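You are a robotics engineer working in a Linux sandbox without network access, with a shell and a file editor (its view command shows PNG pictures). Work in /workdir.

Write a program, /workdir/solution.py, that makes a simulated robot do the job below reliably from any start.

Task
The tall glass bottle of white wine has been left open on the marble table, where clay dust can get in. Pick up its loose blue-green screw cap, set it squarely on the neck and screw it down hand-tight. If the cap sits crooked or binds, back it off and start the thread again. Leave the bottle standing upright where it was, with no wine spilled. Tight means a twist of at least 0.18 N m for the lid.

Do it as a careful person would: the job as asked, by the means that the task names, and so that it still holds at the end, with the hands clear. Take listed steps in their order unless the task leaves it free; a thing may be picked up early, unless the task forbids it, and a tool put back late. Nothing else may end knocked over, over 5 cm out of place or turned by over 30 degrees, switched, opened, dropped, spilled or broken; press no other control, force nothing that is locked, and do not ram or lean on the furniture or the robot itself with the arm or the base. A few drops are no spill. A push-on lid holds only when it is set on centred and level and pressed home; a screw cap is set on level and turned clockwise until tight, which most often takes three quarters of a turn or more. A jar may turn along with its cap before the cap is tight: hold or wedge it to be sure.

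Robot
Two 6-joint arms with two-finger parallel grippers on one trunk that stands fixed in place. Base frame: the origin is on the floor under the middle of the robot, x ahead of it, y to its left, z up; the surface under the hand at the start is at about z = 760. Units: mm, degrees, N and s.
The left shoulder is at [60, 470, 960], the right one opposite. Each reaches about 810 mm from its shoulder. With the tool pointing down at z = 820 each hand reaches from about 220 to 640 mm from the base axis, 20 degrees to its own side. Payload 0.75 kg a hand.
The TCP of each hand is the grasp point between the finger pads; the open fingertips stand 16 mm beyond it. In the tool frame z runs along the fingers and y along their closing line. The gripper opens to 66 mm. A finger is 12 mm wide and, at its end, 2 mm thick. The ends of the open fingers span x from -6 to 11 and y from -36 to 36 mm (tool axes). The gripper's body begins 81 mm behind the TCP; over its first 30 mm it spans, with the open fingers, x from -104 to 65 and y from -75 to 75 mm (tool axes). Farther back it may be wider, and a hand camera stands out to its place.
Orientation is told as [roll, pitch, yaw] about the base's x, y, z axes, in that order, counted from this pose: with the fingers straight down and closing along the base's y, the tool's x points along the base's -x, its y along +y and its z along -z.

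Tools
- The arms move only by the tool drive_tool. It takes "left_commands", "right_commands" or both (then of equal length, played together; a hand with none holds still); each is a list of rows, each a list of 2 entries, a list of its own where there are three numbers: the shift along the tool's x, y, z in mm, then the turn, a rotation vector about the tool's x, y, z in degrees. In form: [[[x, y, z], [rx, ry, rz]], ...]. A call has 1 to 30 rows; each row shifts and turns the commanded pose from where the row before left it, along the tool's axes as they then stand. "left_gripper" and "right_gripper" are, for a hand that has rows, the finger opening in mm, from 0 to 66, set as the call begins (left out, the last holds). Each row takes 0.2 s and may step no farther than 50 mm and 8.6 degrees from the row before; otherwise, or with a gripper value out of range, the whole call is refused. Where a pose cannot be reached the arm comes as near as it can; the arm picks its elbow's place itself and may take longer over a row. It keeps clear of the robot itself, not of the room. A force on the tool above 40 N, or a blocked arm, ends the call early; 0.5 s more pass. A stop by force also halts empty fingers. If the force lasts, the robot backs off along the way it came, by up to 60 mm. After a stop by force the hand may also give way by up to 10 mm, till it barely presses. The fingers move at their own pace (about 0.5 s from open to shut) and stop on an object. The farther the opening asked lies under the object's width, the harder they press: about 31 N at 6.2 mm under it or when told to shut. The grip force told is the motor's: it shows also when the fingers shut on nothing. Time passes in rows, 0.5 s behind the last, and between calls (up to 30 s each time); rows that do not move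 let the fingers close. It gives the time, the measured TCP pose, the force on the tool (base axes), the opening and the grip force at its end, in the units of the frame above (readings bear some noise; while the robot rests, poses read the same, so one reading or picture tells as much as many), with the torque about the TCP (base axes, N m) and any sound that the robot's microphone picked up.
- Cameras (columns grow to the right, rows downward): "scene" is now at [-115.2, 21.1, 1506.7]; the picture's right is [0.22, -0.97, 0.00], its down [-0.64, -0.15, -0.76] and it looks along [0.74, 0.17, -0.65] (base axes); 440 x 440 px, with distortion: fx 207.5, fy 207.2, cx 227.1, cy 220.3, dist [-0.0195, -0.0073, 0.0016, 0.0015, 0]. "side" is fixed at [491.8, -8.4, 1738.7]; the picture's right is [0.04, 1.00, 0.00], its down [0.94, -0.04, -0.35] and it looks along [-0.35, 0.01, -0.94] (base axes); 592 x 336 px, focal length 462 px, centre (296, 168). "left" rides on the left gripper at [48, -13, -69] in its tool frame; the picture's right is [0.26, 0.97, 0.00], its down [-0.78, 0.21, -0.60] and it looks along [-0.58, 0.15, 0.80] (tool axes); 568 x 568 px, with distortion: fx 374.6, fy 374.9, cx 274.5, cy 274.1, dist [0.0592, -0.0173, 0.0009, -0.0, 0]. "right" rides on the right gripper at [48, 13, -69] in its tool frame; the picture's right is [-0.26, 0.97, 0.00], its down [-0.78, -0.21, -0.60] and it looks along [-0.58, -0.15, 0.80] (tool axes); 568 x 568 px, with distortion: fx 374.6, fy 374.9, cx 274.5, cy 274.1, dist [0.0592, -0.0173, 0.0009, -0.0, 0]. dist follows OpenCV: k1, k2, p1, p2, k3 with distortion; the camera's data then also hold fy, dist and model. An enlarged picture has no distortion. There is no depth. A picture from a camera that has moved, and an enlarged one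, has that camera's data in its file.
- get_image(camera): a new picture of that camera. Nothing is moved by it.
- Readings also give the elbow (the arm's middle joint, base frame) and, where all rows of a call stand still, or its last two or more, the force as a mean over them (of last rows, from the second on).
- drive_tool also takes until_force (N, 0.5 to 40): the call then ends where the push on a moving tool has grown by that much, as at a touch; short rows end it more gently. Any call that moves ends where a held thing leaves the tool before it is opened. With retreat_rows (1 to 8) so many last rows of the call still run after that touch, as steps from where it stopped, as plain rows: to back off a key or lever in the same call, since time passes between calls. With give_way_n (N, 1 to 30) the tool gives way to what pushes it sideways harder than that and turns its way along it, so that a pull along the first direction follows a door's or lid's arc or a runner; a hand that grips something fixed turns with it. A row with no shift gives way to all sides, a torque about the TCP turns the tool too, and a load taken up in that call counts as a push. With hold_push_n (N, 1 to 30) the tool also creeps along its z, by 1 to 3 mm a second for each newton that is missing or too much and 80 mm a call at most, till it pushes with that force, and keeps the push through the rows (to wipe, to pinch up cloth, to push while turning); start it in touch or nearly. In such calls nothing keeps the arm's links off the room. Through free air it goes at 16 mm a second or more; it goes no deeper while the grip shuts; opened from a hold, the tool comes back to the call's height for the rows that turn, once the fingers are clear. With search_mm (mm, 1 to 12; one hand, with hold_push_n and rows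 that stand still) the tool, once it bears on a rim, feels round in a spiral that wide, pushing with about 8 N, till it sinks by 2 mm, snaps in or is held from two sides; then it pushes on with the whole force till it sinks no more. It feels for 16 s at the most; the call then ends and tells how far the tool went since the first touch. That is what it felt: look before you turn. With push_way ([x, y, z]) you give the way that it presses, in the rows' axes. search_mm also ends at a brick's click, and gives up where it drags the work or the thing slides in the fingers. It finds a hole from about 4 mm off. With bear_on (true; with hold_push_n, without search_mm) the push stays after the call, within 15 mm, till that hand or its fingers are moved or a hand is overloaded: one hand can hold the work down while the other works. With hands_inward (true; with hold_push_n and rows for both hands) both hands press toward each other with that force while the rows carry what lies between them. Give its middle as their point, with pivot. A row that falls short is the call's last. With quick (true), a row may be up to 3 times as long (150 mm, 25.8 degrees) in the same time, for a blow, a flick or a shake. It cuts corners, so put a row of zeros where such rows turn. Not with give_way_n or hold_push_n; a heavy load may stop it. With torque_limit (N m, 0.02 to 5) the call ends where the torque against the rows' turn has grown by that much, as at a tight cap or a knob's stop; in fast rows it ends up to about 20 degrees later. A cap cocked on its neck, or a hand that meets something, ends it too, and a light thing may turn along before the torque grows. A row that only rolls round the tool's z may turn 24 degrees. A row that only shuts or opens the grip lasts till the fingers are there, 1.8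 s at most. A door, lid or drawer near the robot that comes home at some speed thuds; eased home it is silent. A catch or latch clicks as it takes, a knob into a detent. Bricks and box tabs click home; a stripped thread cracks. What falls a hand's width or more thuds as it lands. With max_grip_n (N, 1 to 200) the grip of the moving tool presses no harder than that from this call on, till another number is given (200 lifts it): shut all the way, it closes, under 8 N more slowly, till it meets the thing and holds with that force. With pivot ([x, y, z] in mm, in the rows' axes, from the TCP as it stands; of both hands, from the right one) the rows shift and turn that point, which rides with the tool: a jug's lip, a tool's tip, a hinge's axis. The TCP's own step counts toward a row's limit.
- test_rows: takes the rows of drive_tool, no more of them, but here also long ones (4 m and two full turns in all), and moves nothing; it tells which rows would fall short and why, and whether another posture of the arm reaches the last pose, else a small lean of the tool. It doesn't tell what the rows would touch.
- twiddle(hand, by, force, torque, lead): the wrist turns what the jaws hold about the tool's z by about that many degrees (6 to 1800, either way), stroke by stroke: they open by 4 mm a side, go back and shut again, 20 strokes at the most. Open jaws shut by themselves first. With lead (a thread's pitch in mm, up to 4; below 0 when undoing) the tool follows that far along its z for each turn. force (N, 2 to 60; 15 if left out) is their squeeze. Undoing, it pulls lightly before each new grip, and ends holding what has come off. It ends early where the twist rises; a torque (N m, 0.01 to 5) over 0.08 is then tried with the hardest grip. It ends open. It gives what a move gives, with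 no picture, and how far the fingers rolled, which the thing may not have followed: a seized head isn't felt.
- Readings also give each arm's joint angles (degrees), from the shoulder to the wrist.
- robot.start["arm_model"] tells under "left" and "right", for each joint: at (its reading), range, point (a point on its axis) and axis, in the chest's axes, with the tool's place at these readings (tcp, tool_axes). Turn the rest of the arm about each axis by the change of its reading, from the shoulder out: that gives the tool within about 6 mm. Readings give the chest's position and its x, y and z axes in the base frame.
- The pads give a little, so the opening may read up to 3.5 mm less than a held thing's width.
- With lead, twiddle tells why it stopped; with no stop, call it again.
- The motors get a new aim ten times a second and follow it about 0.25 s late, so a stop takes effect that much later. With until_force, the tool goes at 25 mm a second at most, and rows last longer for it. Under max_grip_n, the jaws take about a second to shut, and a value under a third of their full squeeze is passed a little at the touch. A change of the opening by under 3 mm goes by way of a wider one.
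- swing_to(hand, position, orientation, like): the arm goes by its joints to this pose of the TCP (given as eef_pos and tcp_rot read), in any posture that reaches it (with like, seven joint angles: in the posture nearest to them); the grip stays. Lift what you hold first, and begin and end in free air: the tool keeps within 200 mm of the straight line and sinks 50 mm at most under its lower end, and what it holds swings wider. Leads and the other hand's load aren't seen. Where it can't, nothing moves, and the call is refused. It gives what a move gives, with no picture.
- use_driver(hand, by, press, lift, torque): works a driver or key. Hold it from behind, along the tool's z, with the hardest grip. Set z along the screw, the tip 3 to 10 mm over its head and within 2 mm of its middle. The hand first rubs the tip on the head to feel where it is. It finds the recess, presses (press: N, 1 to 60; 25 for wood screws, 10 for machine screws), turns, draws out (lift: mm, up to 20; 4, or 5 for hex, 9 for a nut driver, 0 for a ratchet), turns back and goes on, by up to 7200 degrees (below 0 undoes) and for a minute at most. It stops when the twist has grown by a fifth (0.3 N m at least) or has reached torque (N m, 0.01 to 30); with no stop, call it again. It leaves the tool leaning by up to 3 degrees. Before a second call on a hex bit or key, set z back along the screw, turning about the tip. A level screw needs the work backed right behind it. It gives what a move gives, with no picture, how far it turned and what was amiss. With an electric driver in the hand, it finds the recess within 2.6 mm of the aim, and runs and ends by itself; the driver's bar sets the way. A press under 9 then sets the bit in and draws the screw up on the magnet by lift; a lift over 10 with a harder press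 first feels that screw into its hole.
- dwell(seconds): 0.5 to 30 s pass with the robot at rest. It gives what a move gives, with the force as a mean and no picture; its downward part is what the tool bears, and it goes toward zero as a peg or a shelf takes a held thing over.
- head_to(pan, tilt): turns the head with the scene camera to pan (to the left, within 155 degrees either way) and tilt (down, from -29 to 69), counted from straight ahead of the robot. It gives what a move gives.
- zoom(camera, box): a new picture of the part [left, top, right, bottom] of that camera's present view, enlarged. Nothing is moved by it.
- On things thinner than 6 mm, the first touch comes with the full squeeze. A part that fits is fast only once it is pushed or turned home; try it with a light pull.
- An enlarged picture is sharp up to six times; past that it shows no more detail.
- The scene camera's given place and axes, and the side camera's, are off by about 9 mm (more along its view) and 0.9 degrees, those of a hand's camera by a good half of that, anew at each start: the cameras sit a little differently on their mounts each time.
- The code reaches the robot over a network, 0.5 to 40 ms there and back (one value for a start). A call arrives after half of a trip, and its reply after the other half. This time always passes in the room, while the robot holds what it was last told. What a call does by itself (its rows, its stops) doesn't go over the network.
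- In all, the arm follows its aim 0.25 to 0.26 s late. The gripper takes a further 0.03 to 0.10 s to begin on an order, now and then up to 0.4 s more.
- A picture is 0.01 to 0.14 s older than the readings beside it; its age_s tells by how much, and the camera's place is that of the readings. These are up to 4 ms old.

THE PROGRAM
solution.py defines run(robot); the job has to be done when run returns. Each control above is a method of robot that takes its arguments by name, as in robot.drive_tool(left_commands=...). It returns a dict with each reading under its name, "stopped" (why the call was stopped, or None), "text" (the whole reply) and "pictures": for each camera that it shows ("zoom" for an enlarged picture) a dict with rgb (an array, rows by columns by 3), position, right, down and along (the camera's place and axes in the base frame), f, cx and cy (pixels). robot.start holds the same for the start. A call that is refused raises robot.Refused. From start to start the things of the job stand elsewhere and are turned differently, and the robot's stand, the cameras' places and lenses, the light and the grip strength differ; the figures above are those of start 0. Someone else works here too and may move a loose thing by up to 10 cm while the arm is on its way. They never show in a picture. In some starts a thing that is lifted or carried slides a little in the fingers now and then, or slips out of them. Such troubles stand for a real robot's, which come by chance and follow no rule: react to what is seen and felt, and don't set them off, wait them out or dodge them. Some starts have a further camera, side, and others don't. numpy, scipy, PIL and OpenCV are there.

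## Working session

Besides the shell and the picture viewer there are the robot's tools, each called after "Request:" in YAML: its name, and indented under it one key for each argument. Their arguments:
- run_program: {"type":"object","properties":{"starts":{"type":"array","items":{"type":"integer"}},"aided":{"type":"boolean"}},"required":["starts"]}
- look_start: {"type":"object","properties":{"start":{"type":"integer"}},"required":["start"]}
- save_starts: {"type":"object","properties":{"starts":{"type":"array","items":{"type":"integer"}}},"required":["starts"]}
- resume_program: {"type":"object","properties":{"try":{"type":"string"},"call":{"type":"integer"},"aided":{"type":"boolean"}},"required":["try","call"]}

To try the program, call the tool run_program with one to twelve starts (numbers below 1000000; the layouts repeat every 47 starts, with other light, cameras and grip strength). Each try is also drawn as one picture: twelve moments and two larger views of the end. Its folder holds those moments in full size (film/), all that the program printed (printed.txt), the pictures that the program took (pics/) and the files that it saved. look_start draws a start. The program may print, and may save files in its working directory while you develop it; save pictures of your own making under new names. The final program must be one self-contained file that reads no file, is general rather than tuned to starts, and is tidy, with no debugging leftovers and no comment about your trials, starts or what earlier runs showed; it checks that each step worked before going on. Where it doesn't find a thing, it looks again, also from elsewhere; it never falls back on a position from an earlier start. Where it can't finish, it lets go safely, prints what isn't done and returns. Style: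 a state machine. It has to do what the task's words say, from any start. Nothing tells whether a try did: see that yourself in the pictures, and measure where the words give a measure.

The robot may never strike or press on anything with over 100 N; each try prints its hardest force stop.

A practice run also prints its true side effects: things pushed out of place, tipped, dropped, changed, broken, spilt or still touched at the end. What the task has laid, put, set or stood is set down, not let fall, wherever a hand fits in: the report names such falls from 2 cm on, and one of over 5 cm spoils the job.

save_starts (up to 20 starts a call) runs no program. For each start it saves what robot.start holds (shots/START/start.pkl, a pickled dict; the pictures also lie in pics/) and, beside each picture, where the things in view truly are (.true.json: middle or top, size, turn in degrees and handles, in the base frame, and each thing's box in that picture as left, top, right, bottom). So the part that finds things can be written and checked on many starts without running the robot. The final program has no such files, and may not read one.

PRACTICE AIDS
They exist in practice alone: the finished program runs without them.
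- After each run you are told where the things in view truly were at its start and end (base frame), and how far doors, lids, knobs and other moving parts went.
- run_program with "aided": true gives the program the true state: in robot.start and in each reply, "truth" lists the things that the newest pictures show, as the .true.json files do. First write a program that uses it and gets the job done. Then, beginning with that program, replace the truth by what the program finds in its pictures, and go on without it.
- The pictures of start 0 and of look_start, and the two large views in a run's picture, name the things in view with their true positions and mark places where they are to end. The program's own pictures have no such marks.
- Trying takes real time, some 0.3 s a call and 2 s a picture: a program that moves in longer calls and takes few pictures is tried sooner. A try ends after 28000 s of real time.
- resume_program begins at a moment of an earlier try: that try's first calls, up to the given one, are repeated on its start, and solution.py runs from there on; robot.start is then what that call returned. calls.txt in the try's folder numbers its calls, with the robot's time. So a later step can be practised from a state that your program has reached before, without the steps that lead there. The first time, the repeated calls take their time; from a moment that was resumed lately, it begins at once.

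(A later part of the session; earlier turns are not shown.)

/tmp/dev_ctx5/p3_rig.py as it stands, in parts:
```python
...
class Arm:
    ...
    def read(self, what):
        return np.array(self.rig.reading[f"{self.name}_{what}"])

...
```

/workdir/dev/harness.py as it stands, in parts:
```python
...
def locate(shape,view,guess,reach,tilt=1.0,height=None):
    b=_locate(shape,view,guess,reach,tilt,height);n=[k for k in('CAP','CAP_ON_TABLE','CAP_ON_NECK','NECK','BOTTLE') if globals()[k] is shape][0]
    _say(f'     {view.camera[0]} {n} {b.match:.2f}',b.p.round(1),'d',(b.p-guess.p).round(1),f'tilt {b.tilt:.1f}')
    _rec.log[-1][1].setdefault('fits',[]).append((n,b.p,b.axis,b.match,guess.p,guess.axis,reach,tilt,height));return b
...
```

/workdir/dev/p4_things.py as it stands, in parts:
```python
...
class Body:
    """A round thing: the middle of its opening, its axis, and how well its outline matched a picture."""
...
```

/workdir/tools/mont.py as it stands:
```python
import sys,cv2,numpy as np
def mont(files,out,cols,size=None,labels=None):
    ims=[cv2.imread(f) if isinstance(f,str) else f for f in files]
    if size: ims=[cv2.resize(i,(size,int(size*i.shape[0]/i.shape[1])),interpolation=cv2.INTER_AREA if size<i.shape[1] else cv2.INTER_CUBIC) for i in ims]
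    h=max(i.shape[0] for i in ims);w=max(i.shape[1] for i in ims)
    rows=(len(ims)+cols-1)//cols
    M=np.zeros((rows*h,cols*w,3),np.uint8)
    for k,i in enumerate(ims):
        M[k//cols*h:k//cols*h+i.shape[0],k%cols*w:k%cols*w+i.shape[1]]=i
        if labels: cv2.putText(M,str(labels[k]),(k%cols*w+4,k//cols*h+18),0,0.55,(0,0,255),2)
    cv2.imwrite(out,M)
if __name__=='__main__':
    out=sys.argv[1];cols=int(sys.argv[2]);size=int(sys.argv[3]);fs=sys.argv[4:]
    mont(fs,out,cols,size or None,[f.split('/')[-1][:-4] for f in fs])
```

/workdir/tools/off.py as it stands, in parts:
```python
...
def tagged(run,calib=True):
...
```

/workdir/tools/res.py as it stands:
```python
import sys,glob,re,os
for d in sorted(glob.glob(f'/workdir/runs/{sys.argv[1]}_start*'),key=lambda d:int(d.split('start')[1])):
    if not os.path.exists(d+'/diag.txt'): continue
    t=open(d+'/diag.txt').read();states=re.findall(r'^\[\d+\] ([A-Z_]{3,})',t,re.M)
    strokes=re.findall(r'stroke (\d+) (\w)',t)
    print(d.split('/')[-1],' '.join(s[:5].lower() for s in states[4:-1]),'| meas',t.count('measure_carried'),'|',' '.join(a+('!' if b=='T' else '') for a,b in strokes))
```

```bash
cd /workdir && python3 tools/res.py 028; echo; sed -n '/HOLD/,$p' runs/028_start193/diag.txt | grep -v "^\[[0-9]*\]      " | cut -c1-220; echo; sed -n '/WATCH/,/RECOVER/p' runs/028_start99/diag.txt | cut -c1-220 | head -50; echo;  sed -n '/APPROACH/,/CARRY/p' runs/028_start129/diag.txt | cut -c1-160 | grep -v "s BOTTLE"
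```

```text
028_start99 carry watch align seat recov carry recov carry recov carry recov carry recov carry recov carry recov carry recov carry recov carry recov carry recov carry recov give_ | meas 6 | 
028_start129 recov find appro pick recov find appro pick recov find appro pick carry watch align seat hold screw inspe finis | meas 4 | 50 50 50 50 50 7! 7!
028_start130 carry watch align seat hold screw inspe finis | meas 3 | 50 50 50 50 50 21! 7!
028_start131 carry watch align seat lift_ align seat lift_ align seat lift_ align seat hold screw inspe finis | meas 10 | 50 50 50 50 50 14! 7!
028_start146 carry watch align seat lift_ align recov carry watch align set_d recov find appro pick carry watch align seat hold run_d hold screw inspe finis | meas 10 | 50 50 50 50 50 21! 21!
028_start193 carry watch align seat hold run_d hold screw inspe finis | meas 6 | 50 50 50 50 50 14! 14!

[105] HOLD t=82 B([242 344 908.0] yaw 106 tilt 0 ) C([242 344 1050.0] yaw 83 tilt 0 )
[106]    measure_on_neck 17.2 0.29 B([242 344 908.0] yaw 106 tilt 0 ) C([242 344 1050.0] yaw 83 tilt 0 )
[106] RUN_DOWN t=82 B([242 344 908.0] yaw 106 tilt 0 ) C([242 344 1050.0] yaw 83 tilt 0 )
[135]    stroke 50 False [ 0.02 -0.02  0.08  0.01  0.    0.01 -0.02] 31.6 22.1 drift [-0.6  0.2  0.4] B([242 343 908.0] yaw 105 tilt 0 ) C([242 343 1050.0] yaw 32 tilt 0 )
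[136]    measure_on_neck 17.6 0.31 B([242 343 908.0] yaw 105 tilt 0 ) C([242 343 1050.0] yaw 32 tilt 0 )
[149]    stroke 50 False [-0.03  0.06  0.02  0.02 -0.01  0.02 -0.01] 31.6 21.9 drift [-0.6  0.2  0.4] B([242 343 908.0] yaw 103 tilt 0 ) C([242 343 1049.0] yaw -19 tilt 0 )
[150]    measure_on_neck 18.4 0.46 B([242 343 908.0] yaw 103 tilt 0 ) C([242 343 1049.0] yaw -19 tilt 0 )
[168]    stroke 50 False [ 0.    0.03  0.03  0.01 -0.03  0.01  0.  ] 31.7 21.9 drift [-0.6  0.2  0.4] B([243 342 908.0] yaw 103 tilt 0 ) C([243 342 1049.0] yaw -69 tilt 0 )
[169]    measure_on_neck 18.8 0.44 B([243 342 908.0] yaw 103 tilt 0 ) C([243 342 1049.0] yaw -69 tilt 0 )
[184]    stroke 50 False [ 0.03  0.05  0.07  0.02 -0.01 -0.03  0.01] 31.3 21.6 drift [-0.6  0.2  0.4] B([243 342 908.0] yaw 102 tilt 0 ) C([243 342 1048.0] yaw -119 tilt 0 )
[185]    measure_on_neck 19.4 0.45 B([243 342 908.0] yaw 102 tilt 0 ) C([243 342 1048.0] yaw -119 tilt 0 )
[187] HOLD t=158 B([243 342 908.0] yaw 102 tilt 0 ) C([243 342 1048.0] yaw -119 tilt 0 )
[188]    measure_on_neck 19.4 0.36 B([243 342 908.0] yaw 102 tilt 0 ) C([243 342 1048.0] yaw -119 tilt 0 )
[202]    tip (10,) 31.9 B([236 316 911.0] yaw 101 tilt 10 ) C([230 292 1049.0] yaw -121 tilt 10 )
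[209] SCREW t=179 B([237 316 911.0] yaw 100 tilt 10 ) C([230 292 1049.0] yaw -121 tilt 10 )
[237]    stroke 50 False [ 0.02  0.02 -0.02  0.08  0.04  0.05  0.12] 31.7 22.0 drift [ 0.5 -0.7  1. ] B([236 316 911.0] yaw 100 tilt 10 ) C([229 291 1048.0] yaw -173 tilt 10 )
[250]    stroke 14 True [0.2  0.32] 31.7 22.1 drift [ 0.5 -0.7  1. ] B([237 315 911.0] yaw 100 tilt 10 ) C([230 291 1048.0] yaw 174 tilt 10 )
[258]    stroke 14 True [0.14 0.3 ] 31.5 22.5 drift [ 0.5 -0.7  1. ] B([237 315 911.0] yaw 100 tilt 10 ) C([230 291 1048.0] yaw 172 tilt 10 )
[258] INSPECT t=227 B([237 315 911.0] yaw 100 tilt 10 ) C([230 291 1048.0] yaw 172 tilt 10 )
[273]    tip (0,) 32.1 B([242 342 908.0] yaw 100 tilt 0 ) C([241 342 1048.0] yaw 172 tilt 0 )
[276]    measure_on_neck 20.2 1.24 B([243 341 908.0] yaw 100 tilt 0 ) C([243 341 1048.0] yaw 172 tilt 0 )
[276] FINISH t=244 B([243 341 908.0] yaw 100 tilt 0 ) C([243 341 1048.0] yaw 172 tilt 0 )
[282] END B([243 341 908.0] yaw 100 tilt 0 ) C([243 341 1048.0] yaw 172 tilt 0 )

[53] WATCH t=45 B([242 344 908.0] yaw 106 tilt 0 ) C([234 340 1121.0] yaw 82 tilt 1 )
[55]      s BOTTLE 0.54 [ 233.9  344.7 1064. ] d [-0.1  0.  -0.1] tilt 0.5
[57]      s BOTTLE 0.54 [ 233.6  344.5 1064.3] d [-0.5 -0.3  0.3] tilt 0.5
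[59]      s BOTTLE 0.54 [ 233.9  344.8 1063.9] d [-0.1  0.1 -0.2] tilt 0.5
[61]      s BOTTLE 0.53 [ 233.9  344.8 1063.9] d [-0.1  0.1 -0.2] tilt 0.5
[63]      s BOTTLE 0.53 [ 234.5  345.4 1063.2] d [ 0.5  0.7 -0.8] tilt 0.7
[64]      r NECK 0.64 [ 234.7  342.7 1053.9] d [  0.7  -2.  -10.2] tilt 1.2
[64] ALIGN t=54 B([242 344 908.0] yaw 106 tilt 0 ) C([234 340 1120.0] yaw 82 tilt 1 )
[65]      l CAP 0.61 [ 228.3  343.7 1108.3] d [-2.3  0.2  0. ] tilt 2.1
[66]      r CAP 0.67 [ 226.5  337.  1104.5] d [-2.2 -5.6  1.3] tilt 3.2
[66]      r NECK 0.66 [ 234.7  342.9 1053.8] d [-0.1  0.2 -0.1] tilt 1.1
[66]    measure_carried [-8.14 -5.84 50.69] [0.03 0.03 1.  ] B([242 344 908.0] yaw 106 tilt 0 ) C([234 340 1120.0] yaw 82 tilt 1 )
[70]      l CAP 0.62 [ 236.2  349.6 1076.6] d [0.  0.2 0.4] tilt 0.5
[71]      r CAP 0.49 [ 234.4  343.9 1074.2] d [0.  1.  1.4] tilt 0.7
[71]      r NECK 0.63 [ 234.7  342.9 1054.2] d [ 0.1 -0.   0.4] tilt 1.2
[71]      l NECK 0.51 [ 235.8  346.2 1056.7] d [-0.7 -2.4  0.1] tilt 0.5
[71]    measure_carried [-0.38  1.1  20.02] [-0.01 -0.    1.  ] B([242 344 908.0] yaw 106 tilt 0 ) C([241 345 1088.0] yaw 82 tilt 2 )
[74]      l CAP 0.63 [ 236.9  348.4 1066.1] d [0.1 0.1 0. ] tilt 0.2
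[75]      r CAP 0.51 [ 236.   345.2 1065.7] d [0.9 2.5 1.9] tilt 3.9
[75]      r NECK 0.66 [ 234.8  342.6 1054.1] d [ 0.1 -0.3 -0.2] tilt 1.2
[75]      l NECK 0.47 [ 235.3  345.3 1054.4] d [-0.5 -0.4 -0.1] tilt 0.7
[75]    measure_carried [ 1.19  2.55 11.62] [-0.02 -0.03  1.  ] B([242 344 908.0] yaw 106 tilt 0 ) C([242 344 1078.0] yaw 82 tilt 1 )
[79]      l CAP 0.68 [ 236.3  346.2 1064.2] d [0.3 0.  0.1] tilt 1.5
[80]      r CAP 0.44 [ 236.2  344.5 1065.5] d [0.9 1.5 1.7] tilt 3.3
[80]      r NECK 0.65 [ 234.9  342.5 1054.1] d [ 0.1 -0.   0. ] tilt 1.2
[80]      l NECK 0.46 [ 235.3  343.2 1053.1] d [ 0.3 -1.   0.2] tilt 0.5
[80]    measure_carried [ 1.17  2.15 11.45] [-0.01 -0.02  1.  ] B([242 344 908.0] yaw 106 tilt 0 ) C([242 342 1076.0] yaw 82 tilt 1 )
[84]      l CAP 0.65 [ 235.2  344.5 1061.5] d [-0.2  0.1  0. ] tilt 2.6
[85]      r CAP 0.47 [ 233.8  339.7 1059.8] d [-1.2 -3.2 -2.9] tilt 1.3
[85]      r NECK 0.63 [ 234.8  342.3 1054. ] d [-0.2 -0.2 -0.1] tilt 1.1
[85]      l NECK 0.43 [ 236.   345.6 1055.4] d [-0.2 -1.5 -0.2] tilt 0.1
[85]    measure_carried [-1.03 -2.52  5.9 ] [0.02 0.03 1.  ] B([242 344 908.0] yaw 106 tilt 0 ) C([241 341 1073.0] yaw 82 tilt 2 )
[89]      l CAP 0.66 [ 236.3  346.9 1066.7] d [-0.3 -0.3 -0. ] tilt 1.2
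[90]      r CAP 0.46 [ 234.8  342.1 1064.8] d [-0.1 -0.1 -0.4] tilt 0.6
[90]      r NECK 0.65 [ 234.8  342.6 1053.8] d [-0.   0.2 -0.1] tilt 1.2
[90]      l NECK 0.44 [ 236.1  345.9 1055.7] d [-0.2 -1.5 -0.1] tilt 0.2
[90]    measure_carried [-0.02 -0.38 10.93] [-0.01  0.01  1.  ] B([242 344 908.0] yaw 106 tilt 0 ) C([242 343 1078.0] yaw 82 tilt 1 )
[90] SEAT t=67 B([242 344 908.0] yaw 106 tilt 0 ) C([242 343 1078.0] yaw 82 tilt 1 )
[105]   !! seat Trouble('the left arm was stopped: stopped in row 2 (left hand): the force on the tool passed its limit at 40 N (the readings are from after the stop); the commanded pose is now the measured one')
[105] RECOVER t=79 B([242 342 908.0] yaw 106 tilt 1 ) C([242 340 1051.0] yaw 83 tilt 1 )

[28] APPROACH t=16 B([380 75 908.0] yaw -132 tilt 0 ) C([370 -120 772.0] yaw 180 tilt 0 )
[29]    PLAN right 45 [89. 39.] [-51.  90.   0.] 57
[35] PICK t=26 B([380 75 908.0] yaw -132 tilt 0 ) C([370 -120 772.0] yaw 180 tilt 0 )
[36]      r CAP_ON_TABLE 0.32 [ 376.5 -120.2  763. ] d [-2.   1.5  7.8] tilt 0.5
[36]   !! pick Moved('the cap on the table is not where it was')
[36] RECOVER t=26 B([380 75 908.0] yaw -132 tilt 0 ) C([370 -120 772.0] yaw 180 tilt 0 )
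[37] FIND t=30 B([380 75 908.0] yaw -132 tilt 0 ) C([370 -120 772.0] yaw 180 tilt 0 )
[40]      s CAP_ON_TABLE 0.77 [ 378.6 -121.8  755.2] d [ 4.4 -0.7 -4.8] tilt 0.8
[40] APPROACH t=30 B([380 75 908.0] yaw -132 tilt 0 ) C([370 -120 772.0] yaw 180 tilt 0 )
[40]    PLAN right 45 [89. 39.] [-51.  90.   0.] 57
[46] PICK t=36 B([380 75 908.0] yaw -132 tilt 0 ) C([370 -120 772.0] yaw 180 tilt 0 )
[47]      r CAP_ON_TABLE 0.33 [ 377.2 -120.   762.8] d [-1.4  1.7  7.7] tilt 0.4
[47]   !! pick Moved('the cap on the table is not where it was')
[47] RECOVER t=36 B([380 75 908.0] yaw -132 tilt 0 ) C([370 -120 772.0] yaw 180 tilt 0 )
[48] FIND t=39 B([380 75 908.0] yaw -132 tilt 0 ) C([370 -120 772.0] yaw 180 tilt 0 )
[51]      s CAP_ON_TABLE 0.77 [ 378.7 -121.8  755.1] d [ 4.5 -0.7 -4.9] tilt 0.8
[51] APPROACH t=39 B([380 75 908.0] yaw -132 tilt 0 ) C([370 -120 772.0] yaw 180 tilt 0 )
[51]    PLAN right 45 [84. 34.] [-66.  90.   0.] 53
[57] PICK t=45 B([380 75 908.0] yaw -132 tilt 0 ) C([370 -120 772.0] yaw 180 tilt 0 )
[58]      r CAP_ON_TABLE 0.33 [ 377.2 -119.9  762.8] d [-1.5  1.9  7.7] tilt 0.4
[58]   !! pick Moved('the cap on the table is not where it was')
[58] RECOVER t=45 B([380 75 908.0] yaw -132 tilt 0 ) C([370 -120 772.0] yaw 180 tilt 0 )
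[59] FIND t=49 B([380 75 908.0] yaw -132 tilt 0 ) C([370 -120 772.0] yaw 180 tilt 0 )
[62]      s CAP_ON_TABLE 0.77 [ 378.6 -121.8  755.2] d [ 4.4 -0.8 -4.8] tilt 0.8
[62] APPROACH t=49 B([380 75 908.0] yaw -132 tilt 0 ) C([370 -120 772.0] yaw 180 tilt 0 )
[62]    PLAN left 45 [-31. -81.] [59. 90.  0.] 63
[78] PICK t=61 B([380 75 908.0] yaw -132 tilt 0 ) C([370 -120 772.0] yaw 180 tilt 0 )
[79]      l CAP_ON_TABLE 0.71 [ 373.3 -123.1  761.8] d [-5.4 -1.3  6.7] tilt 0.1
[82]      l CAP_ON_TABLE 0.68 [ 372.8 -122.8  762.2] d [-0.5  0.3  0.3] tilt 0.8
[87] CARRY t=70 B([380 75 908.0] yaw -132 tilt 0 ) C([321 -91 844.0] yaw 179 tilt 1 )
```

```bash
cd /workdir && cat tools/fits.py tools/trace.py; python3 tools/fits.py runs/028_start129 36 79 2>&1 | tail -3;  sed -n '/ALIGN/,/HOLD/p' runs/028_start131/diag.txt | cut -c1-200 | grep -v "^\[[0-9]*\]      "
```

```text
import sys
exec(open('/workdir/tools/off.py').read())
run=sys.argv[1];ks=[int(a) for a in sys.argv[2:]]
L,V,c=tagged(run);ims=[];labs=[]
for v in V:
    if v.k in ks:
        im=(255*(v.rgb/255.)**.8).astype(np.uint8).copy();k=2
        im=cv2.resize(im,None,fx=k,fy=k,interpolation=cv2.INTER_CUBIC);lab=f'{v.k}{v.camera[0]}'
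        for f in L[v.k][1].get('fits',[]):
            px=edges_of(globals()[f[0]],Body(f[1],f[2]),v)[1];lab+=f' {f[0]} {f[3]:.2f}'
            for p in px: cv2.circle(im,tuple(((p+.5)*k*16-8).astype(int).tolist()),40,(255,0,0) if 'CAP' in f[0] else (255,0,255),-1,cv2.LINE_AA,4)
        ims.append(im);labs.append(lab)
n=len(ims);cols=min(n,3 if n<7 else 4);sheet(ims,cols,min(1400//cols,600),labels=labs)
import sys
exec(open('/workdir/tools/off.py').read())
run,h,a,b=sys.argv[1],sys.argv[2],int(sys.argv[3]),int(sys.argv[4])
L=loadlog(run);c=Calibration(chains_of(L[0][2]));c.values=pickle.load(open(f'/workdir/runs/{run}/cal.pkl','rb'));last={};tr={}
for k,(n,ar,d) in enumerate(L):
    last.update(d)
    for t in d.get('truth') or []: tr[t['name']]=t
    if a<=k<=b and n not in('zoom','get_image'):
        T=c.true(h,np.array(last[h+'_joint angles'])[JOINTS],told(last,h))
        print(k,n[:5],f"t{last['t']:.1f}",T.p.round(1),'az %.1f lean %.1f'%(azimuth(T.R[:,2]),angle_between(T.R[:,2],-UP)),'F',last[h+'_contact_force'],'w',last[h+'_gripper_width'],'q',np.array(last[h+'_joint angles'])[JOINTS],'C',tr.get('lid',{}).get('centre'),'B',tr.get('white wine bottle',{}).get('centre'),d.get('stopped') or '')
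  File "<string>", line 37, in tagged
  File "<string>", line 6, in loadlog
FileNotFoundError: [Errno 2] No such file or directory: '/workdir/runs/runs/028_start129/log.pkl'
[66] ALIGN t=51 B([468 99 908.0] yaw -123 tilt 0 ) C([475 99 1106.0] yaw 148 tilt 1 )
[68]    measure_carried [ 7.07  1.62 35.44] [ 0.01 -0.01  1.  ] B([468 99 908.0] yaw -123 tilt 0 ) C([475 99 1106.0] yaw 148 tilt 1 )
[73]    measure_carried [-0.09 -0.34 19.92] [0.   0.01 1.  ] B([468 99 908.0] yaw -123 tilt 0 ) C([467 98 1089.0] yaw 148 tilt 0 )
[78]    measure_carried [ 0.15 -0.18  8.08] [-0.01 -0.01  1.  ] B([468 99 908.0] yaw -123 tilt 0 ) C([467 97 1077.0] yaw 148 tilt 1 )
[78] SEAT t=58 B([468 99 908.0] yaw -123 tilt 0 ) C([467 97 1077.0] yaw 148 tilt 1 )
[87]    measure_on_neck -0.2 2.6 B([468 99 908.0] yaw -123 tilt 0 ) C([467 96 1067.0] yaw 148 tilt 4 )
[87] LIFT_OFF t=65 B([468 99 908.0] yaw -123 tilt 0 ) C([467 96 1067.0] yaw 148 tilt 4 )
[88] ALIGN t=66 B([468 99 908.0] yaw -123 tilt 0 ) C([468 97 1080.0] yaw 147 tilt 4 )
[90]    measure_carried [ 0.4  -0.13 11.25] [-0.02 -0.06  1.  ] B([468 99 908.0] yaw -123 tilt 0 ) C([468 97 1080.0] yaw 147 tilt 4 )
[96]    measure_carried [0.2  0.69 8.84] [-0.    0.01  1.  ] B([468 99 908.0] yaw -123 tilt 0 ) C([467 98 1077.0] yaw 147 tilt 1 )
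[96] SEAT t=69 B([468 99 908.0] yaw -123 tilt 0 ) C([467 98 1077.0] yaw 147 tilt 1 )
[104]    measure_on_neck -0.8 1.29 B([468 99 908.0] yaw -123 tilt 0 ) C([469 95 1068.0] yaw 148 tilt 0 )
[104] LIFT_OFF t=75 B([468 99 908.0] yaw -123 tilt 0 ) C([469 95 1068.0] yaw 148 tilt 0 )
[105] ALIGN t=76 B([468 99 908.0] yaw -123 tilt 0 ) C([470 96 1086.0] yaw 148 tilt 0 )
[107]    measure_carried [ 2.62 -2.4  17.34] [-0.01  0.02  1.  ] B([468 99 908.0] yaw -123 tilt 0 ) C([470 96 1086.0] yaw 148 tilt 0 )
[113]    measure_carried [ 0.67 -0.64  9.09] [-0.01 -0.    1.  ] B([468 99 908.0] yaw -123 tilt 0 ) C([468 97 1078.0] yaw 148 tilt 1 )
[113] SEAT t=80 B([468 99 908.0] yaw -123 tilt 0 ) C([468 97 1078.0] yaw 148 tilt 1 )
[122]    measure_on_neck -0.4 2.48 B([468 99 908.0] yaw -123 tilt 0 ) C([467 95 1067.0] yaw 147 tilt 3 )
[122] LIFT_OFF t=87 B([468 99 908.0] yaw -123 tilt 0 ) C([467 95 1067.0] yaw 147 tilt 3 )
[123] ALIGN t=88 B([468 99 908.0] yaw -123 tilt 0 ) C([469 95 1082.0] yaw 147 tilt 4 )
[125]    measure_carried [ 0.78 -2.07 12.71] [-0.01 -0.07  1.  ] B([468 99 908.0] yaw -123 tilt 0 ) C([469 95 1082.0] yaw 147 tilt 4 )
[134]    measure_carried [ 0.29 -0.79  6.24] [-0.    0.01  1.  ] B([468 99 908.0] yaw -123 tilt 0 ) C([469 98 1077.0] yaw 147 tilt 0 )
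[141]    measure_carried [1.63 1.21 9.59] [ 0. -0.  1.] B([468 99 908.0] yaw -123 tilt 0 ) C([470 100 1080.0] yaw 147 tilt 1 )
[141] SEAT t=98 B([468 99 908.0] yaw -123 tilt 0 ) C([470 100 1080.0] yaw 147 tilt 1 )
[157]    measure_on_neck 17.0 0.47 B([468 99 908.0] yaw -123 tilt 0 ) C([468 99 1050.0] yaw 147 tilt 0 )
[160] HOLD t=113 B([468 99 908.0] yaw -123 tilt 0 ) C([468 99 1050.0] yaw 147 tilt 0 )
```

```bash
cd /workdir && python3 tools/fits.py 028_start129 36 79 2>&1 | tail -3; python3 tools/trace.py 028_start131 left 74 86 | cut -c1-200;  python3 tools/trace.py 028_start131 left 94 103 | cut -c1-200; python3 tools/trace.py 028_start99 left 90 105 | cut -c1-200
```

```text
74 drive t56.3 [ 468.    95.6 1097. ] az -86.7 lean 44.9 F [1.3, 1.2, 4.4] w 31.6 q [ 29.2  21.5  64.6  40.2  72.  -69.5] C [468.0, 97.0, 1080.0] B [468.0, 99.0, 908.0] 
75 drive t57.0 [ 468.5   96.2 1092.3] az -86.6 lean 44.6 F [19.6, -10.9, 5.5] w 31.6 q [ 29.2  21.6  65.3  40.1  71.5 -70. ] C [468.0, 98.0, 1076.0] B [468.0, 99.0, 908.0] 
76 drive t57.7 [ 468.2   95.7 1093. ] az -86.6 lean 44.9 F [19.6, -10.3, 6.5] w 31.6 q [ 29.2  21.4  65.5  40.4  71.3 -70.1] C [467.0, 97.0, 1077.0] B [468.0, 99.0, 908.0] 
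79 drive t59.0 [ 466.8   95.  1086.8] az -87.4 lean 45.2 F [-4.4, 2.6, 2.0] w 31.6 q [ 29.3  21.4  66.8  41.2  70.6 -70.2] C [466.0, 96.0, 1070.0] B [468.0, 99.0, 908.0] 
80 drive t59.8 [ 467.6   94.3 1089.1] az -87.4 lean 45.2 F [-15.9, 8.2, -7.8] w 31.6 q [ 29.3  21.7  66.   41.2  71.  -70.6] C [467.0, 96.0, 1073.0] B [468.0, 99.0, 908.0] 
81 drive t60.5 [ 468.2   95.4 1084.3] az -87.5 lean 45.2 F [5.0, -2.8, 9.0] w 31.6 q [ 29.1  21.7  66.9  41.4  70.5 -71.1] C [467.0, 97.0, 1068.0] B [468.0, 99.0, 908.0] 
82 drive t61.2 [ 468.7   95.3 1084.3] az -87.5 lean 45.6 F [5.6, -3.7, 8.1] w 31.6 q [ 29.   21.7  67.1  41.9  70.3 -71.1] C [468.0, 97.0, 1068.0] B [468.0, 99.0, 908.0] 
83 drive t62.0 [ 468.8   95.  1084.1] az -87.1 lean 46.0 F [13.8, -5.8, 14.7] w 31.6 q [ 29.   21.5  67.6  42.2  69.7 -71.5] C [468.0, 96.0, 1068.0] B [468.0, 99.0, 908.0] 
84 drive t62.7 [ 468.2   95.3 1083.9] az -87.1 lean 45.9 F [14.5, -6.3, 17.4] w 31.6 q [ 29.   21.3  67.9  42.2  69.5 -72. ] C [468.0, 97.0, 1068.0] B [468.0, 99.0, 908.0] 
85 drive t63.6 [ 467.8   95.1 1083.5] az -86.8 lean 46.0 F [16.2, -7.1, 17.1] w 31.6 q [ 29.   21.1  68.4  42.3  69.  -72.4] C [467.0, 97.0, 1067.0] B [468.0, 99.0, 908.0] 
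86 drive t64.6 [ 467.5   94.8 1083.1] az -86.6 lean 46.3 F [6.2, -3.7, 14.2] w 31.6 q [ 29.1  20.9  68.8  42.4  68.6 -72.7] C [467.0, 96.0, 1067.0] B [468.0, 99.0, 908.0] 
94 drive t69.3 [ 467.9   96.8 1093.1] az -87.6 lean 49.0 F [-15.3, 7.3, -5.8] w 31.6 q [ 28.   20.5  68.8  45.8  69.3 -73.7] C [467.0, 98.0, 1077.0] B [468.0, 99.0, 908.0] 
97 drive t70.5 [ 468.5   95.4 1090.4] az -87.3 lean 48.6 F [-1.9, 2.5, 3.3] w 31.6 q [ 28.2  20.7  68.8  45.2  68.8 -73.7] C [468.0, 97.0, 1074.0] B [468.0, 99.0, 908.0] 
98 drive t71.2 [ 468.9   95.3 1087.4] az -87.8 lean 48.7 F [3.5, -2.9, 6.7] w 31.6 q [ 28.1  21.   69.1  45.8  68.9 -73.5] C [468.0, 96.0, 1071.0] B [468.0, 99.0, 908.0] 
99 drive t71.9 [ 468.8   95.5 1087.2] az -87.9 lean 48.8 F [15.6, -10.2, 2.9] w 31.6 q [ 28.1  21.   69.2  45.9  68.9 -73.6] C [468.0, 96.0, 1071.0] B [468.0, 99.0, 908.0] 
100 drive t72.8 [ 468.7   95.3 1084. ] az -87.7 lean 48.7 F [18.1, -9.5, 4.1] w 31.6 q [ 28.2  20.9  69.8  45.9  68.3 -74.5] C [468.0, 96.0, 1068.0] B [468.0, 99.0, 908.0] 
101 drive t73.5 [ 468.6   95.3 1083.8] az -87.7 lean 48.8 F [18.8, -8.3, 5.6] w 31.6 q [ 28.2  20.9  69.9  45.9  68.2 -74.6] C [468.0, 96.0, 1068.0] B [468.0, 99.0, 908.0] 
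102 drive t74.2 [ 468.3   95.2 1083.7] az -87.4 lean 49.0 F [18.5, -7.1, 6.9] w 31.6 q [ 28.2  20.7  70.4  46.2  67.7 -75.1] C [468.0, 96.0, 1068.0] B [468.0, 99.0, 908.0] 
103 drive t75.2 [ 469.3   94.5 1083.9] az -87.1 lean 49.8 F [6.9, -3.7, 13.3] w 31.6 q [ 28.   20.6  70.8  47.1  67.1 -75.5] C [469.0, 95.0, 1068.0] B [468.0, 99.0, 908.0] 
91 drive t68.4 [ 239.4  349.  1088.2] az -120.6 lean 44.1 F [-7.6, 1.8, -2.9] w 32.1 q [   0.7  -20.4  115.9   39.4  104.6 -118.2] C [241.0, 343.0, 1076.0] B [242.0, 344.0, 908.0] 
92 drive t69.1 [ 239.5  349.8 1084.8] az -120.3 lean 44.1 F [2.0, -0.1, 7.1] w 32.1 q [   0.4  -20.3  116.6   39.4  104.1 -117.9] C [241.0, 343.0, 1072.0] B [242.0, 344.0, 908.0] 
93 drive t69.8 [ 239.8  350.  1081.8] az -120.4 lean 43.8 F [2.1, 1.3, 6.3] w 32.1 q [   0.6  -20.3  117.    39.   103.6 -118.5] C [242.0, 344.0, 1069.0] B [242.0, 344.0, 908.0] 
94 drive t70.6 [ 239.6  350.  1079.9] az -120.5 lean 43.8 F [1.5, 1.1, 6.9] w 32.1 q [   0.6  -20.3  117.3   39.   103.3 -118.7] C [242.0, 344.0, 1068.0] B [242.0, 344.0, 908.0] 
95 drive t71.3 [ 239.   349.8 1077.8] az -120.6 lean 43.9 F [1.8, 0.1, 7.7] w 32.1 q [   0.6  -20.3  117.7   38.9  103.  -119.1] C [241.0, 344.0, 1066.0] B [242.0, 344.0, 908.0] 
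96 drive t72.0 [ 239.2  349.5 1075.6] az -120.3 lean 43.9 F [1.6, 1.6, 6.6] w 32.1 q [   0.6  -20.3  118.2   39.   102.5 -119.1] C [241.0, 343.0, 1063.0] B [242.0, 344.0, 908.0] 
97 drive t72.7 [ 239.3  349.6 1072.6] az -120.4 lean 44.3 F [1.5, -0.2, 6.0] w 32.1 q [   0.4  -20.   118.8   39.2  102.2 -120.2] C [241.0, 343.0, 1060.0] B [242.0, 344.0, 908.0] 
98 drive t73.5 [ 239.2  349.3 1070. ] az -120.3 lean 44.2 F [1.2, 2.1, 6.7] w 32.1 q [   0.5  -20.   119.2   39.   101.7 -120.3] C [241.0, 343.0, 1058.0] B [242.0, 344.0, 908.0] 
99 drive t74.2 [ 239.   349.8 1067.3] az -120.4 lean 44.1 F [2.8, 0.6, 7.6] w 32.1 q [   0.5  -20.   119.6   38.8  101.4 -120.7] C [241.0, 344.0, 1055.0] B [242.0, 344.0, 908.0] 
100 drive t74.9 [ 239.5  350.1 1065.5] az -120.5 lean 43.4 F [3.6, 1.8, 5.9] w 32.1 q [   0.8  -19.9  119.7   38.3  100.9 -120.6] C [242.0, 344.0, 1053.0] B [242.0, 344.0, 908.0] 
101 drive t75.7 [ 238.8  350.  1063. ] az -120.1 lean 44.2 F [3.9, 1.5, 10.0] w 32.1 q [   0.3  -19.9  120.5   38.8  100.6 -120.9] C [241.0, 344.0, 1051.0] B [241.0, 344.0, 908.0] 
102 drive t76.4 [ 238.8  349.5 1062.8] az -120.1 lean 44.3 F [-2.9, 3.7, 7.9] w 32.1 q [   0.4  -19.9  120.5   38.9  100.6 -120.9] C [241.0, 343.0, 1051.0] B [241.0, 343.0, 908.0] 
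103 drive t77.1 [ 238.9  348.2 1062.8] az -119.7 lean 44.7 F [5.5, 4.8, 24.1] w 32.1 q [   0.4  -19.9  120.7   39.4  100.4 -121. ] C [241.0, 342.0, 1051.0] B [241.0, 343.0, 908.0] 
104 drive t77.8 [ 239.3  347.5 1062.4] az -119.4 lean 44.8 F [9.3, 6.0, 34.3] w 32.1 q [   0.4  -19.9  120.8   39.6  100.2 -121.6] C [241.0, 341.0, 1051.0] B [242.0, 342.0, 908.0] 
105 drive t79.1 [ 239.8  346.2 1062.4] az -118.7 lean 44.7 F [1.0, -1.1, 2.2] w 31.9 q [   0.6  -20.1  121.    39.8   99.7 -121.8] C [242.0, 340.0, 1051.0] B [242.0, 342.0, 908.0] stopped in row 2 (le
```

View /workdir/out/a.png

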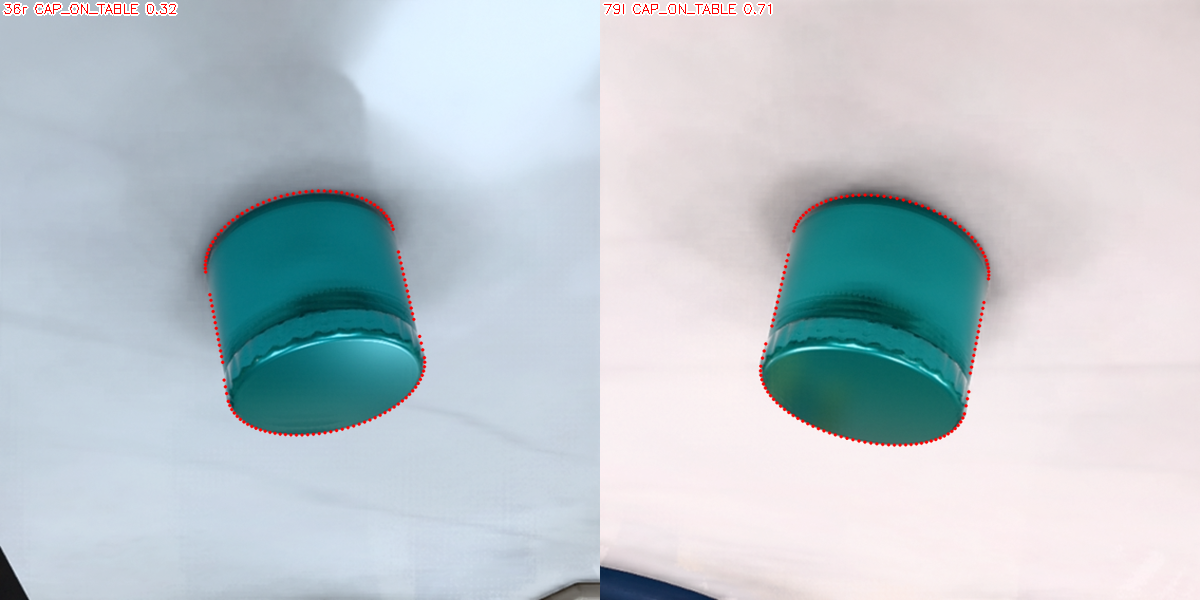

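```bash
cd /workdir && cat tools/off.py; cat > tools/bias.py <<'E'
import sys,glob,re,numpy as np
np.set_printoptions(precision=2,suppress=True,linewidth=170)
num=r'(-?\d+\.?\d*)'
allr=[]
for d in sorted(sum((glob.glob(f'/workdir/runs/{r}_start*') for r in sys.argv[1:]),[])):
    try: T=open(d+'/diag.txt').read().splitlines()
    except: continue
    rows=[];out=''
    for l in T:
        m=re.search(r'PLAN (\w+) (\d+) \[ *(-?\d+)\. +(-?\d+)\.\] (?:\[ *(-?\d+)|None)',l)
        if m: side=1 if m[1]=='left' else -1;way=float(m[4] if side>0 else m[3]);hw=float(m[5] or 77)
        if 'measure_carried' in l:
            o=np.array(re.search(r'\[([^\]]*)\] \[',l[6:])[1].split(),float)
            B,C=[np.array(x.split(),float) for x in re.findall(r'[BC]\(\[([^\]]*)\]',l)]
            if o[2]<22:
                e=o[:2]-(C-B)[:2];u=np.radians(way);rows.append([e@[np.cos(u),np.sin(u)],side*e@[-np.sin(u),np.cos(u)],o[2]-(C[2]-12-1056)])
        if 'SEAT' in l: out+='s'
        if 'LIFT_OFF' in l: out+='X'
    if rows: rows=np.array(rows);allr.append(rows.mean(0));print(d[-12:],side,way,hw,len(rows),rows.mean(0),rows.std(0),out)
allr=np.array(allr);print(allr.mean(0),allr.std(0))
E
python3 tools/bias.py 025 026 027 028
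```

```text
import pickle,sys,glob,time
import numpy as np
np.set_printoptions(precision=2,suppress=True,linewidth=190)
for f in sorted(glob.glob('/workdir/dev/p[0-9]*.py')): exec(compile(open(f).read(),f,'exec'))
def loadlog(run):
    L=pickle.load(open(f'/workdir/runs/{run}/log.pkl','rb'))
    for n,k,d in L:
        for c in (d.get('pictures') or {}).values():
            if isinstance(c['rgb'],bytes): c['rgb']=cv2.imdecode(np.frombuffer(c['rgb'],np.uint8),1)
    return L
def chains_of(st):
    chest=Pose(np.array(st['chest position']),np.array(st['chest axes']).T)
    return {h:Chain(st['arm_model'][h],chest) for h in HANDS}
def views_of(L):
    last={};out=[]
    for k,(n,a,d) in enumerate(L):
        last.update(d)
        for cn,c in (d.get('pictures') or {}).items():
            cam=a['camera'] if cn=='zoom' else cn
            v=View(cam,c,np.array(last[cam+'_joint angles'])[JOINTS] if cam in HANDS else None);v.k=k;v.zoom=cn=='zoom';v.last=dict(last);out.append(v)
    return out
def told(d,h): return Pose(np.array(d[h+'_eef_pos']),Rotation.from_euler('xyz',d[h+'_tcp_rot'],degrees=True).as_matrix()@FINGERS_DOWN)
sys.path.insert(0,'/workdir/tools')
from mont import mont
def calibrated(run,nsurvey=24):
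    L=loadlog(run);ch=chains_of(L[0][2]);V=[v for v in views_of(L) if v.camera!='side' and v.k>0]
    c=Calibration(ch);S=[v for v in V if v.k<=nsurvey+2 and (v.camera in HANDS or v.zoom)];c.fit(S)
    for v in V:
        if v not in S: v.pose=c.camera_pose(v)
    return L,V,c,S
def rectify(v,B,z0,z1,half,s):
    d=unit((B-v.pose.p)*[1,1,0]);side=np.cross(d,UP)
    zz,xx=np.meshgrid(np.arange(z1,z0,-1/s),np.arange(-half,half,1/s),indexing='ij')
    u=v.project(B*[1,1,0]+zz[...,None]*UP+xx[...,None]*side).astype(np.float32)
    return cv2.remap(v.rgb,u[...,0],u[...,1],cv2.INTER_CUBIC)[...,::-1].copy()
def tagged(run,calib=True):
    L=loadlog(run);ch=chains_of(L[0][2]);V=[v for v in views_of(L) if v.camera!='side' and v.k>0]
    for v in V:
        v.tag=L[v.k][1].get('tag');v.truth={}
        for n,a,d in L[:v.k+1]:
            for t in d.get('truth') or []: v.truth[t['name']]=t
    c=Calibration(ch);f=f'/workdir/runs/{run}/cal.pkl'
    import os
    if calib:
        if os.path.exists(f): c.values=pickle.load(open(f,'rb'))
        else:
            for h in HANDS:
                S=[v for v in V if v.tag=='survey' and v.camera==h];c.fit_fingers(S,told(S[-1].last,h),S[-1].last[h+'_gripper_width'])
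            c.fit([v for v in V if v.tag in('survey','tile')]);pickle.dump(c.values,open(f,'wb'))
    for v in V:
        v.pose=c.camera_pose(v)
        if v.camera in HANDS: v.tool=c.true(v.camera,v.joints,told(v.last,v.camera));v.opening=v.last[v.camera+'_gripper_width']
    return L,V,c
def sheet(imgs,cols,size,out='/workdir/out/a.png',labels=None):
    w,h=size if isinstance(size,tuple) else (size,size)
    imgs=[cv2.resize(i,(w,h),interpolation=cv2.INTER_AREA if i.shape[0]>h else cv2.INTER_CUBIC) for i in imgs]
    if labels:
        for i,l in zip(imgs,labels): cv2.putText(i,str(l),(3,13),0,.45,(255,255,255),3);cv2.putText(i,str(l),(3,13),0,.45,(255,0,0),1)
    imgs+= [np.zeros_like(imgs[0])]*(-len(imgs)%cols)
    cv2.imwrite(out,np.vstack([np.hstack(imgs[i:i+cols]) for i in range(0,len(imgs),cols)])[...,::-1])
def overlay(shape,body,view,k=2,crop=True):
    px=edges_of(shape,body,view)[1];im=cv2.resize((255*(view.rgb/255.)**.75).astype(np.uint8),None,fx=k,fy=k,interpolation=cv2.INTER_CUBIC)
    r=max(10,int(np.ptp(px,axis=0).max()*k/22))
    for p in px: cv2.circle(im,tuple(((p+.5)*k*16-8).astype(int).tolist()),r,(255,0,0),-1,cv2.LINE_AA,4)
    if crop:
        c=(px.min(0)+px.max(0))/2*k;h=int(min(np.ptp(px,axis=0).max()*k*.65,600))+4;im=cv2.getRectSubPix(im,(2*h,2*h),tuple(np.clip(c,0,view.size[0]*k-1)))
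    return im
def TB(v): return np.r_[v.truth['white wine bottle']['centre'][:2],1056.]
def TC(v): return np.array(v.truth['lid']['centre'])
R23=['023_start%d'%s for s in range(103,110)]Traceback (most recent call last):
  File "/workdir/tools/bias.py", line 16, in <module>
    e=o[:2]-(C-B)[:2];u=np.radians(way);rows.append([e@[np.cos(u),np.sin(u)],side*e@[-np.sin(u),np.cos(u)],o[2]-(C[2]-12-1056)])
                                   ^^^
NameError: name 'way' is not defined
```

```bash
cd /workdir && sed -i "s/rows=\[\];out=''/rows=[];out='';way=None/; s/if 'measure_carried' in l:/if 'measure_carried' in l and '!!' not in l and way is not None:/; s/(-?\\\\d+)\\\\. +(-?\\\\d+)\\\\.\\\\\]/(-?\\\\d+)\\\\. +(-?\\\\d+)\\\\. *\\\\]/" tools/bias.py; grep -h PLAN runs/025_start117/diag.txt runs/026_start117/diag.txt | head -3; python3 tools/bias.py 026 027 028
```

```text
[28]    PLAN left 45 [-31. -81.] [61. 90.] 62
[50]    PLAN left 45 [-31. -81.] [61. 90.] 62
026_start117 1 -81.0 61.0 2 [-0.5   0.28 -0.75] [0.15 0.23 0.3 ] s
026_start118 1 -79.0 59.0 8 [-0.08 -0.37  0.43] [0.65 0.49 0.42] ss
026_start119 -1 74.0 -62.0 2 [ 0.15 -0.2  -0.55] [0.31 0.16 0.06] s
026_start121 1 -90.0 48.0 29 [-1.25  0.62  0.02] [0.96 0.51 0.87] ssXsssXsXsXss
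026_start122 1 -83.0 56.0 4 [-0.49  0.25 -1.17] [0.5  0.54 0.66] s
026_start123 -1 84.0 -65.0 5 [ 0.11 -0.34 -0.15] [0.48 0.49 0.35] sXs
026_start124 1 -80.0 58.0 2 [-0.45  0.61 -0.77] [0.13 0.62 0.02] s
026_start125 -1 85.0 -53.0 4 [ 0.29 -0.06  0.43] [0.31 0.46 0.76] s
026_start126 -1 89.0 -51.0 2 [ 0.1  -0.05 -0.36] [0.31 0.48 0.41] s
026_start127 -1 86.0 -54.0 3 [ 0.55 -0.09 -0.35] [0.23 0.27 0.5 ] s
026_start128 1 -82.0 58.0 2 [-0.49 -0.   -0.83] [0.69 0.86 0.24] s
026_start146 1 -124.0 77.0 17 [-1.02 -0.12  1.4 ] [1.21 0.29 0.78] sXsXs
027_start146 1 -118.0 77.0 7 [-1.21  0.1   1.17] [1.34 0.38 0.64] s
/027_start99 1 -121.0 77.0 2 [-0.44 -0.15  0.6 ] [0.16 0.38 0.22] s
028_start129 1 -81.0 59.0 3 [-1.21  0.6  -0.6 ] [0.42 0.39 0.22] s
028_start130 -1 78.0 -65.0 2 [ 0.    0.41 -0.38] [0.23 0.01 0.5 ] s
028_start131 1 -87.0 54.0 9 [-1.13  0.47 -1.22] [0.67 0.67 0.79] sXsXsXs
028_start146 1 -118.0 78.0 6 [ 1.74  0.7  -1.68] [1.04 0.31 0.84] sXs
028_start193 1 -122.0 78.0 5 [-1.98 -0.47  1.57] [2.09 0.44 1.44] s
/028_start99 1 -125.0 78.0 5 [-1.66 -0.31  1.38] [1.55 0.51 1.15] s
[-0.45  0.09 -0.09] [0.84 0.36 0.92]
```

```bash
cd /workdir && cat > tools/wb.py <<'E'
import sys
exec(open('/workdir/tools/off.py').read())
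def cast(views):
    px=np.concatenate([v.rgb[::4,::4].reshape(-1,3) for v in views]).astype(float)
    px=px[px.max(1)<250];low=px.min(1);px=px[low>np.percentile(low,70)]
    return np.median(px/px.mean(1,keepdims=True),axis=0)
for d in sorted(glob.glob(f'/workdir/runs/{sys.argv[1]}_start*')):
    run=d.split('/')[-1];L,V,c=tagged(run);o=run[4:]
    for cam in ('left','right','scene'):
        S=[v for v in V if v.camera==cam and v.k<=24 and (v.zoom or cam!='scene')];g=cast(S);R={}
        for v in V:
            if v.camera!=cam: continue
            for f in L[v.k][1].get('fits',[]):
                if len(R.get(f[0],[]))>=2 or f[0] not in globals(): continue
                w=copy.copy(v);w.rgb=np.clip(v.rgb/g,0,255).astype(np.uint8)
                a,b=[locate(globals()[f[0]],x,Body(f[4],f[5]),*f[6:]) for x in (v,w)];R.setdefault(f[0],[]).append((a.match,b.match))
        o+=f' | {cam[0]} {g} '+' '.join(f'{k[-5:]} {np.mean(r,0)[0]:.2f}>{np.mean(r,0)[1]:.2f}' for k,r in R.items())
    print(o.replace('0.','.'),flush=True)
E
(python3 tools/wb.py 028 > /tmp/a.txt &  python3 tools/wb.py 026 > /tmp/b.txt; wait); cat /tmp/a.txt /tmp/b.txt
```

```text
start129 | l [1.04 .98 .98] TABLE .69>.69 CAP .68>.65 | r [.93 1.   1.07] TABLE .33>.69 NECK .54>.54 CAP .53>.60 _NECK .46>.52 | s [1.   .99 1.01] OTTLE .56>.56 TABLE .77>.77 CAP .74>.74
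start130 | l [.98 .98 1.03] NECK .56>.56 CAP .66>.66 _NECK .64>.65 | r [.98 .99 1.03] TABLE .67>.68 CAP .64>.64 | s [1.01 .98 1.01] OTTLE .57>.57 TABLE .78>.78 CAP .78>.78
start131 | l [1.04 1.   .97] TABLE .65>.64 CAP .64>.63 | r [1.06 .99 .96] NECK .57>.57 CAP .62>.62 _NECK .58>.58 | s [1.05 .99 .96] OTTLE .56>.56 TABLE .78>.78 CAP .74>.75
start146 | l [1.04 .99 .97] TABLE .68>.66 CAP .67>.65 | r [1.09 .99 .93] NECK .59>.60 CAP .62>.60 _NECK .49>.47 | s [1.05 .98 .97] OTTLE .61>.61 TABLE .75>.75 CAP .77>.76
start193 | l [1.02 .98 1.01] TABLE .68>.69 CAP .64>.64 | r [.99 .98 1.04] NECK .65>.65 CAP .55>.56 _NECK .58>.57 | s [.97 .97 1.05] OTTLE .60>.60 TABLE .75>.75 CAP .71>.75
start99 | l [1.02 .99 .99] TABLE .69>.69 CAP .66>.66 | r [1.03 .98 .99] NECK .65>.65 CAP .58>.56 | s [1.03 .98 .99] OTTLE .53>.53 TABLE .76>.76
start117 | l [1.1  .99 .91] TABLE .68>.39 CAP .62>.46 | r [1.03 .98 1.  ] NECK .59>.59 CAP .66>.65 | s [1.04 .98 .99] OTTLE .58>.58 TABLE .78>.78 CAP .71>.71
start118 | l [1.04 .97 .98] TABLE .68>.68 CAP .72>.71 | r [1.03 .97 1.  ] NECK .59>.59 CAP .59>.59 | s [1.07 .97 .96] OTTLE .56>.57 TABLE .78>.78 CAP .66>.65
start119 | l [1.05 .98 .97] NECK .64>.64 CAP .70>.71 | r [1.03 .98 .99] TABLE .67>.66 CAP .63>.63 | s [1.1  .96 .94] OTTLE .57>.58 TABLE .77>.77 CAP .75>.76
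start121 | l [1.   .99 1.01] TABLE .67>.67 CAP .66>.66 | r [.98 .98 1.04] NECK .57>.56 CAP .54>.54 | s [1.   .99 1.01] OTTLE .58>.58 TABLE .79>.79 CAP .59>.59
start122 | l [1.05 .98 .97] TABLE .69>.68 CAP .69>.68 | r [1.05 .98 .97] NECK .55>.55 CAP .67>.66 | s [1.03 .98 .99] OTTLE .60>.60 TABLE .78>.78 CAP .81>.81
start123 | l [.98 .97 1.06] NECK .55>.55 CAP .70>.71 | r [.95 .98 1.07] TABLE .52>.68 CAP .54>.60 | s [1.05 .96 .99] OTTLE .58>.59 TABLE .79>.79 CAP .75>.75
start124 | l [1.01 .98 1.01] TABLE .68>.68 CAP .72>.72 | r [1.03 .98 .99] NECK .56>.56 CAP .59>.61 | s [1.04 .97 .99] OTTLE .53>.53 TABLE .76>.76 CAP .76>.76
start125 | l [1.09 .97 .94] NECK .60>.61 CAP .68>.68 | r [1.04 .99 .98] TABLE .64>.64 CAP .61>.60 | s [1.11 .97 .92] OTTLE .53>.55 TABLE .75>.75 CAP .76>.76
start126 | l [.99 .99 1.02] NECK .55>.55 CAP .68>.68 | r [1.   .99 1.01] TABLE .68>.68 CAP .64>.64 | s [.99 .99 1.02] OTTLE .62>.62 TABLE .80>.80 CAP .64>.64
start127 | l [.97 .99 1.05] NECK .60>.60 CAP .65>.65 | r [.98 .98 1.04] TABLE .67>.67 CAP .63>.62 | s [.99 .98 1.03] OTTLE .56>.56 TABLE .78>.78 CAP .53>.53
start128 | l [1.02 .98 1.  ] TABLE .68>.67 CAP .68>.67 | r [1.01 .98 1.01] NECK .54>.54 CAP .61>.61 | s [.99 .98 1.03] OTTLE .53>.53 TABLE .76>.76 CAP .76>.76
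start146 | l [1.04 .99 .97] TABLE .68>.66 CAP .64>.63 | r [1.09 .99 .93] NECK .61>.62 CAP .68>.68 | s [1.05 .98 .97] OTTLE .61>.62 TABLE .75>.75
```

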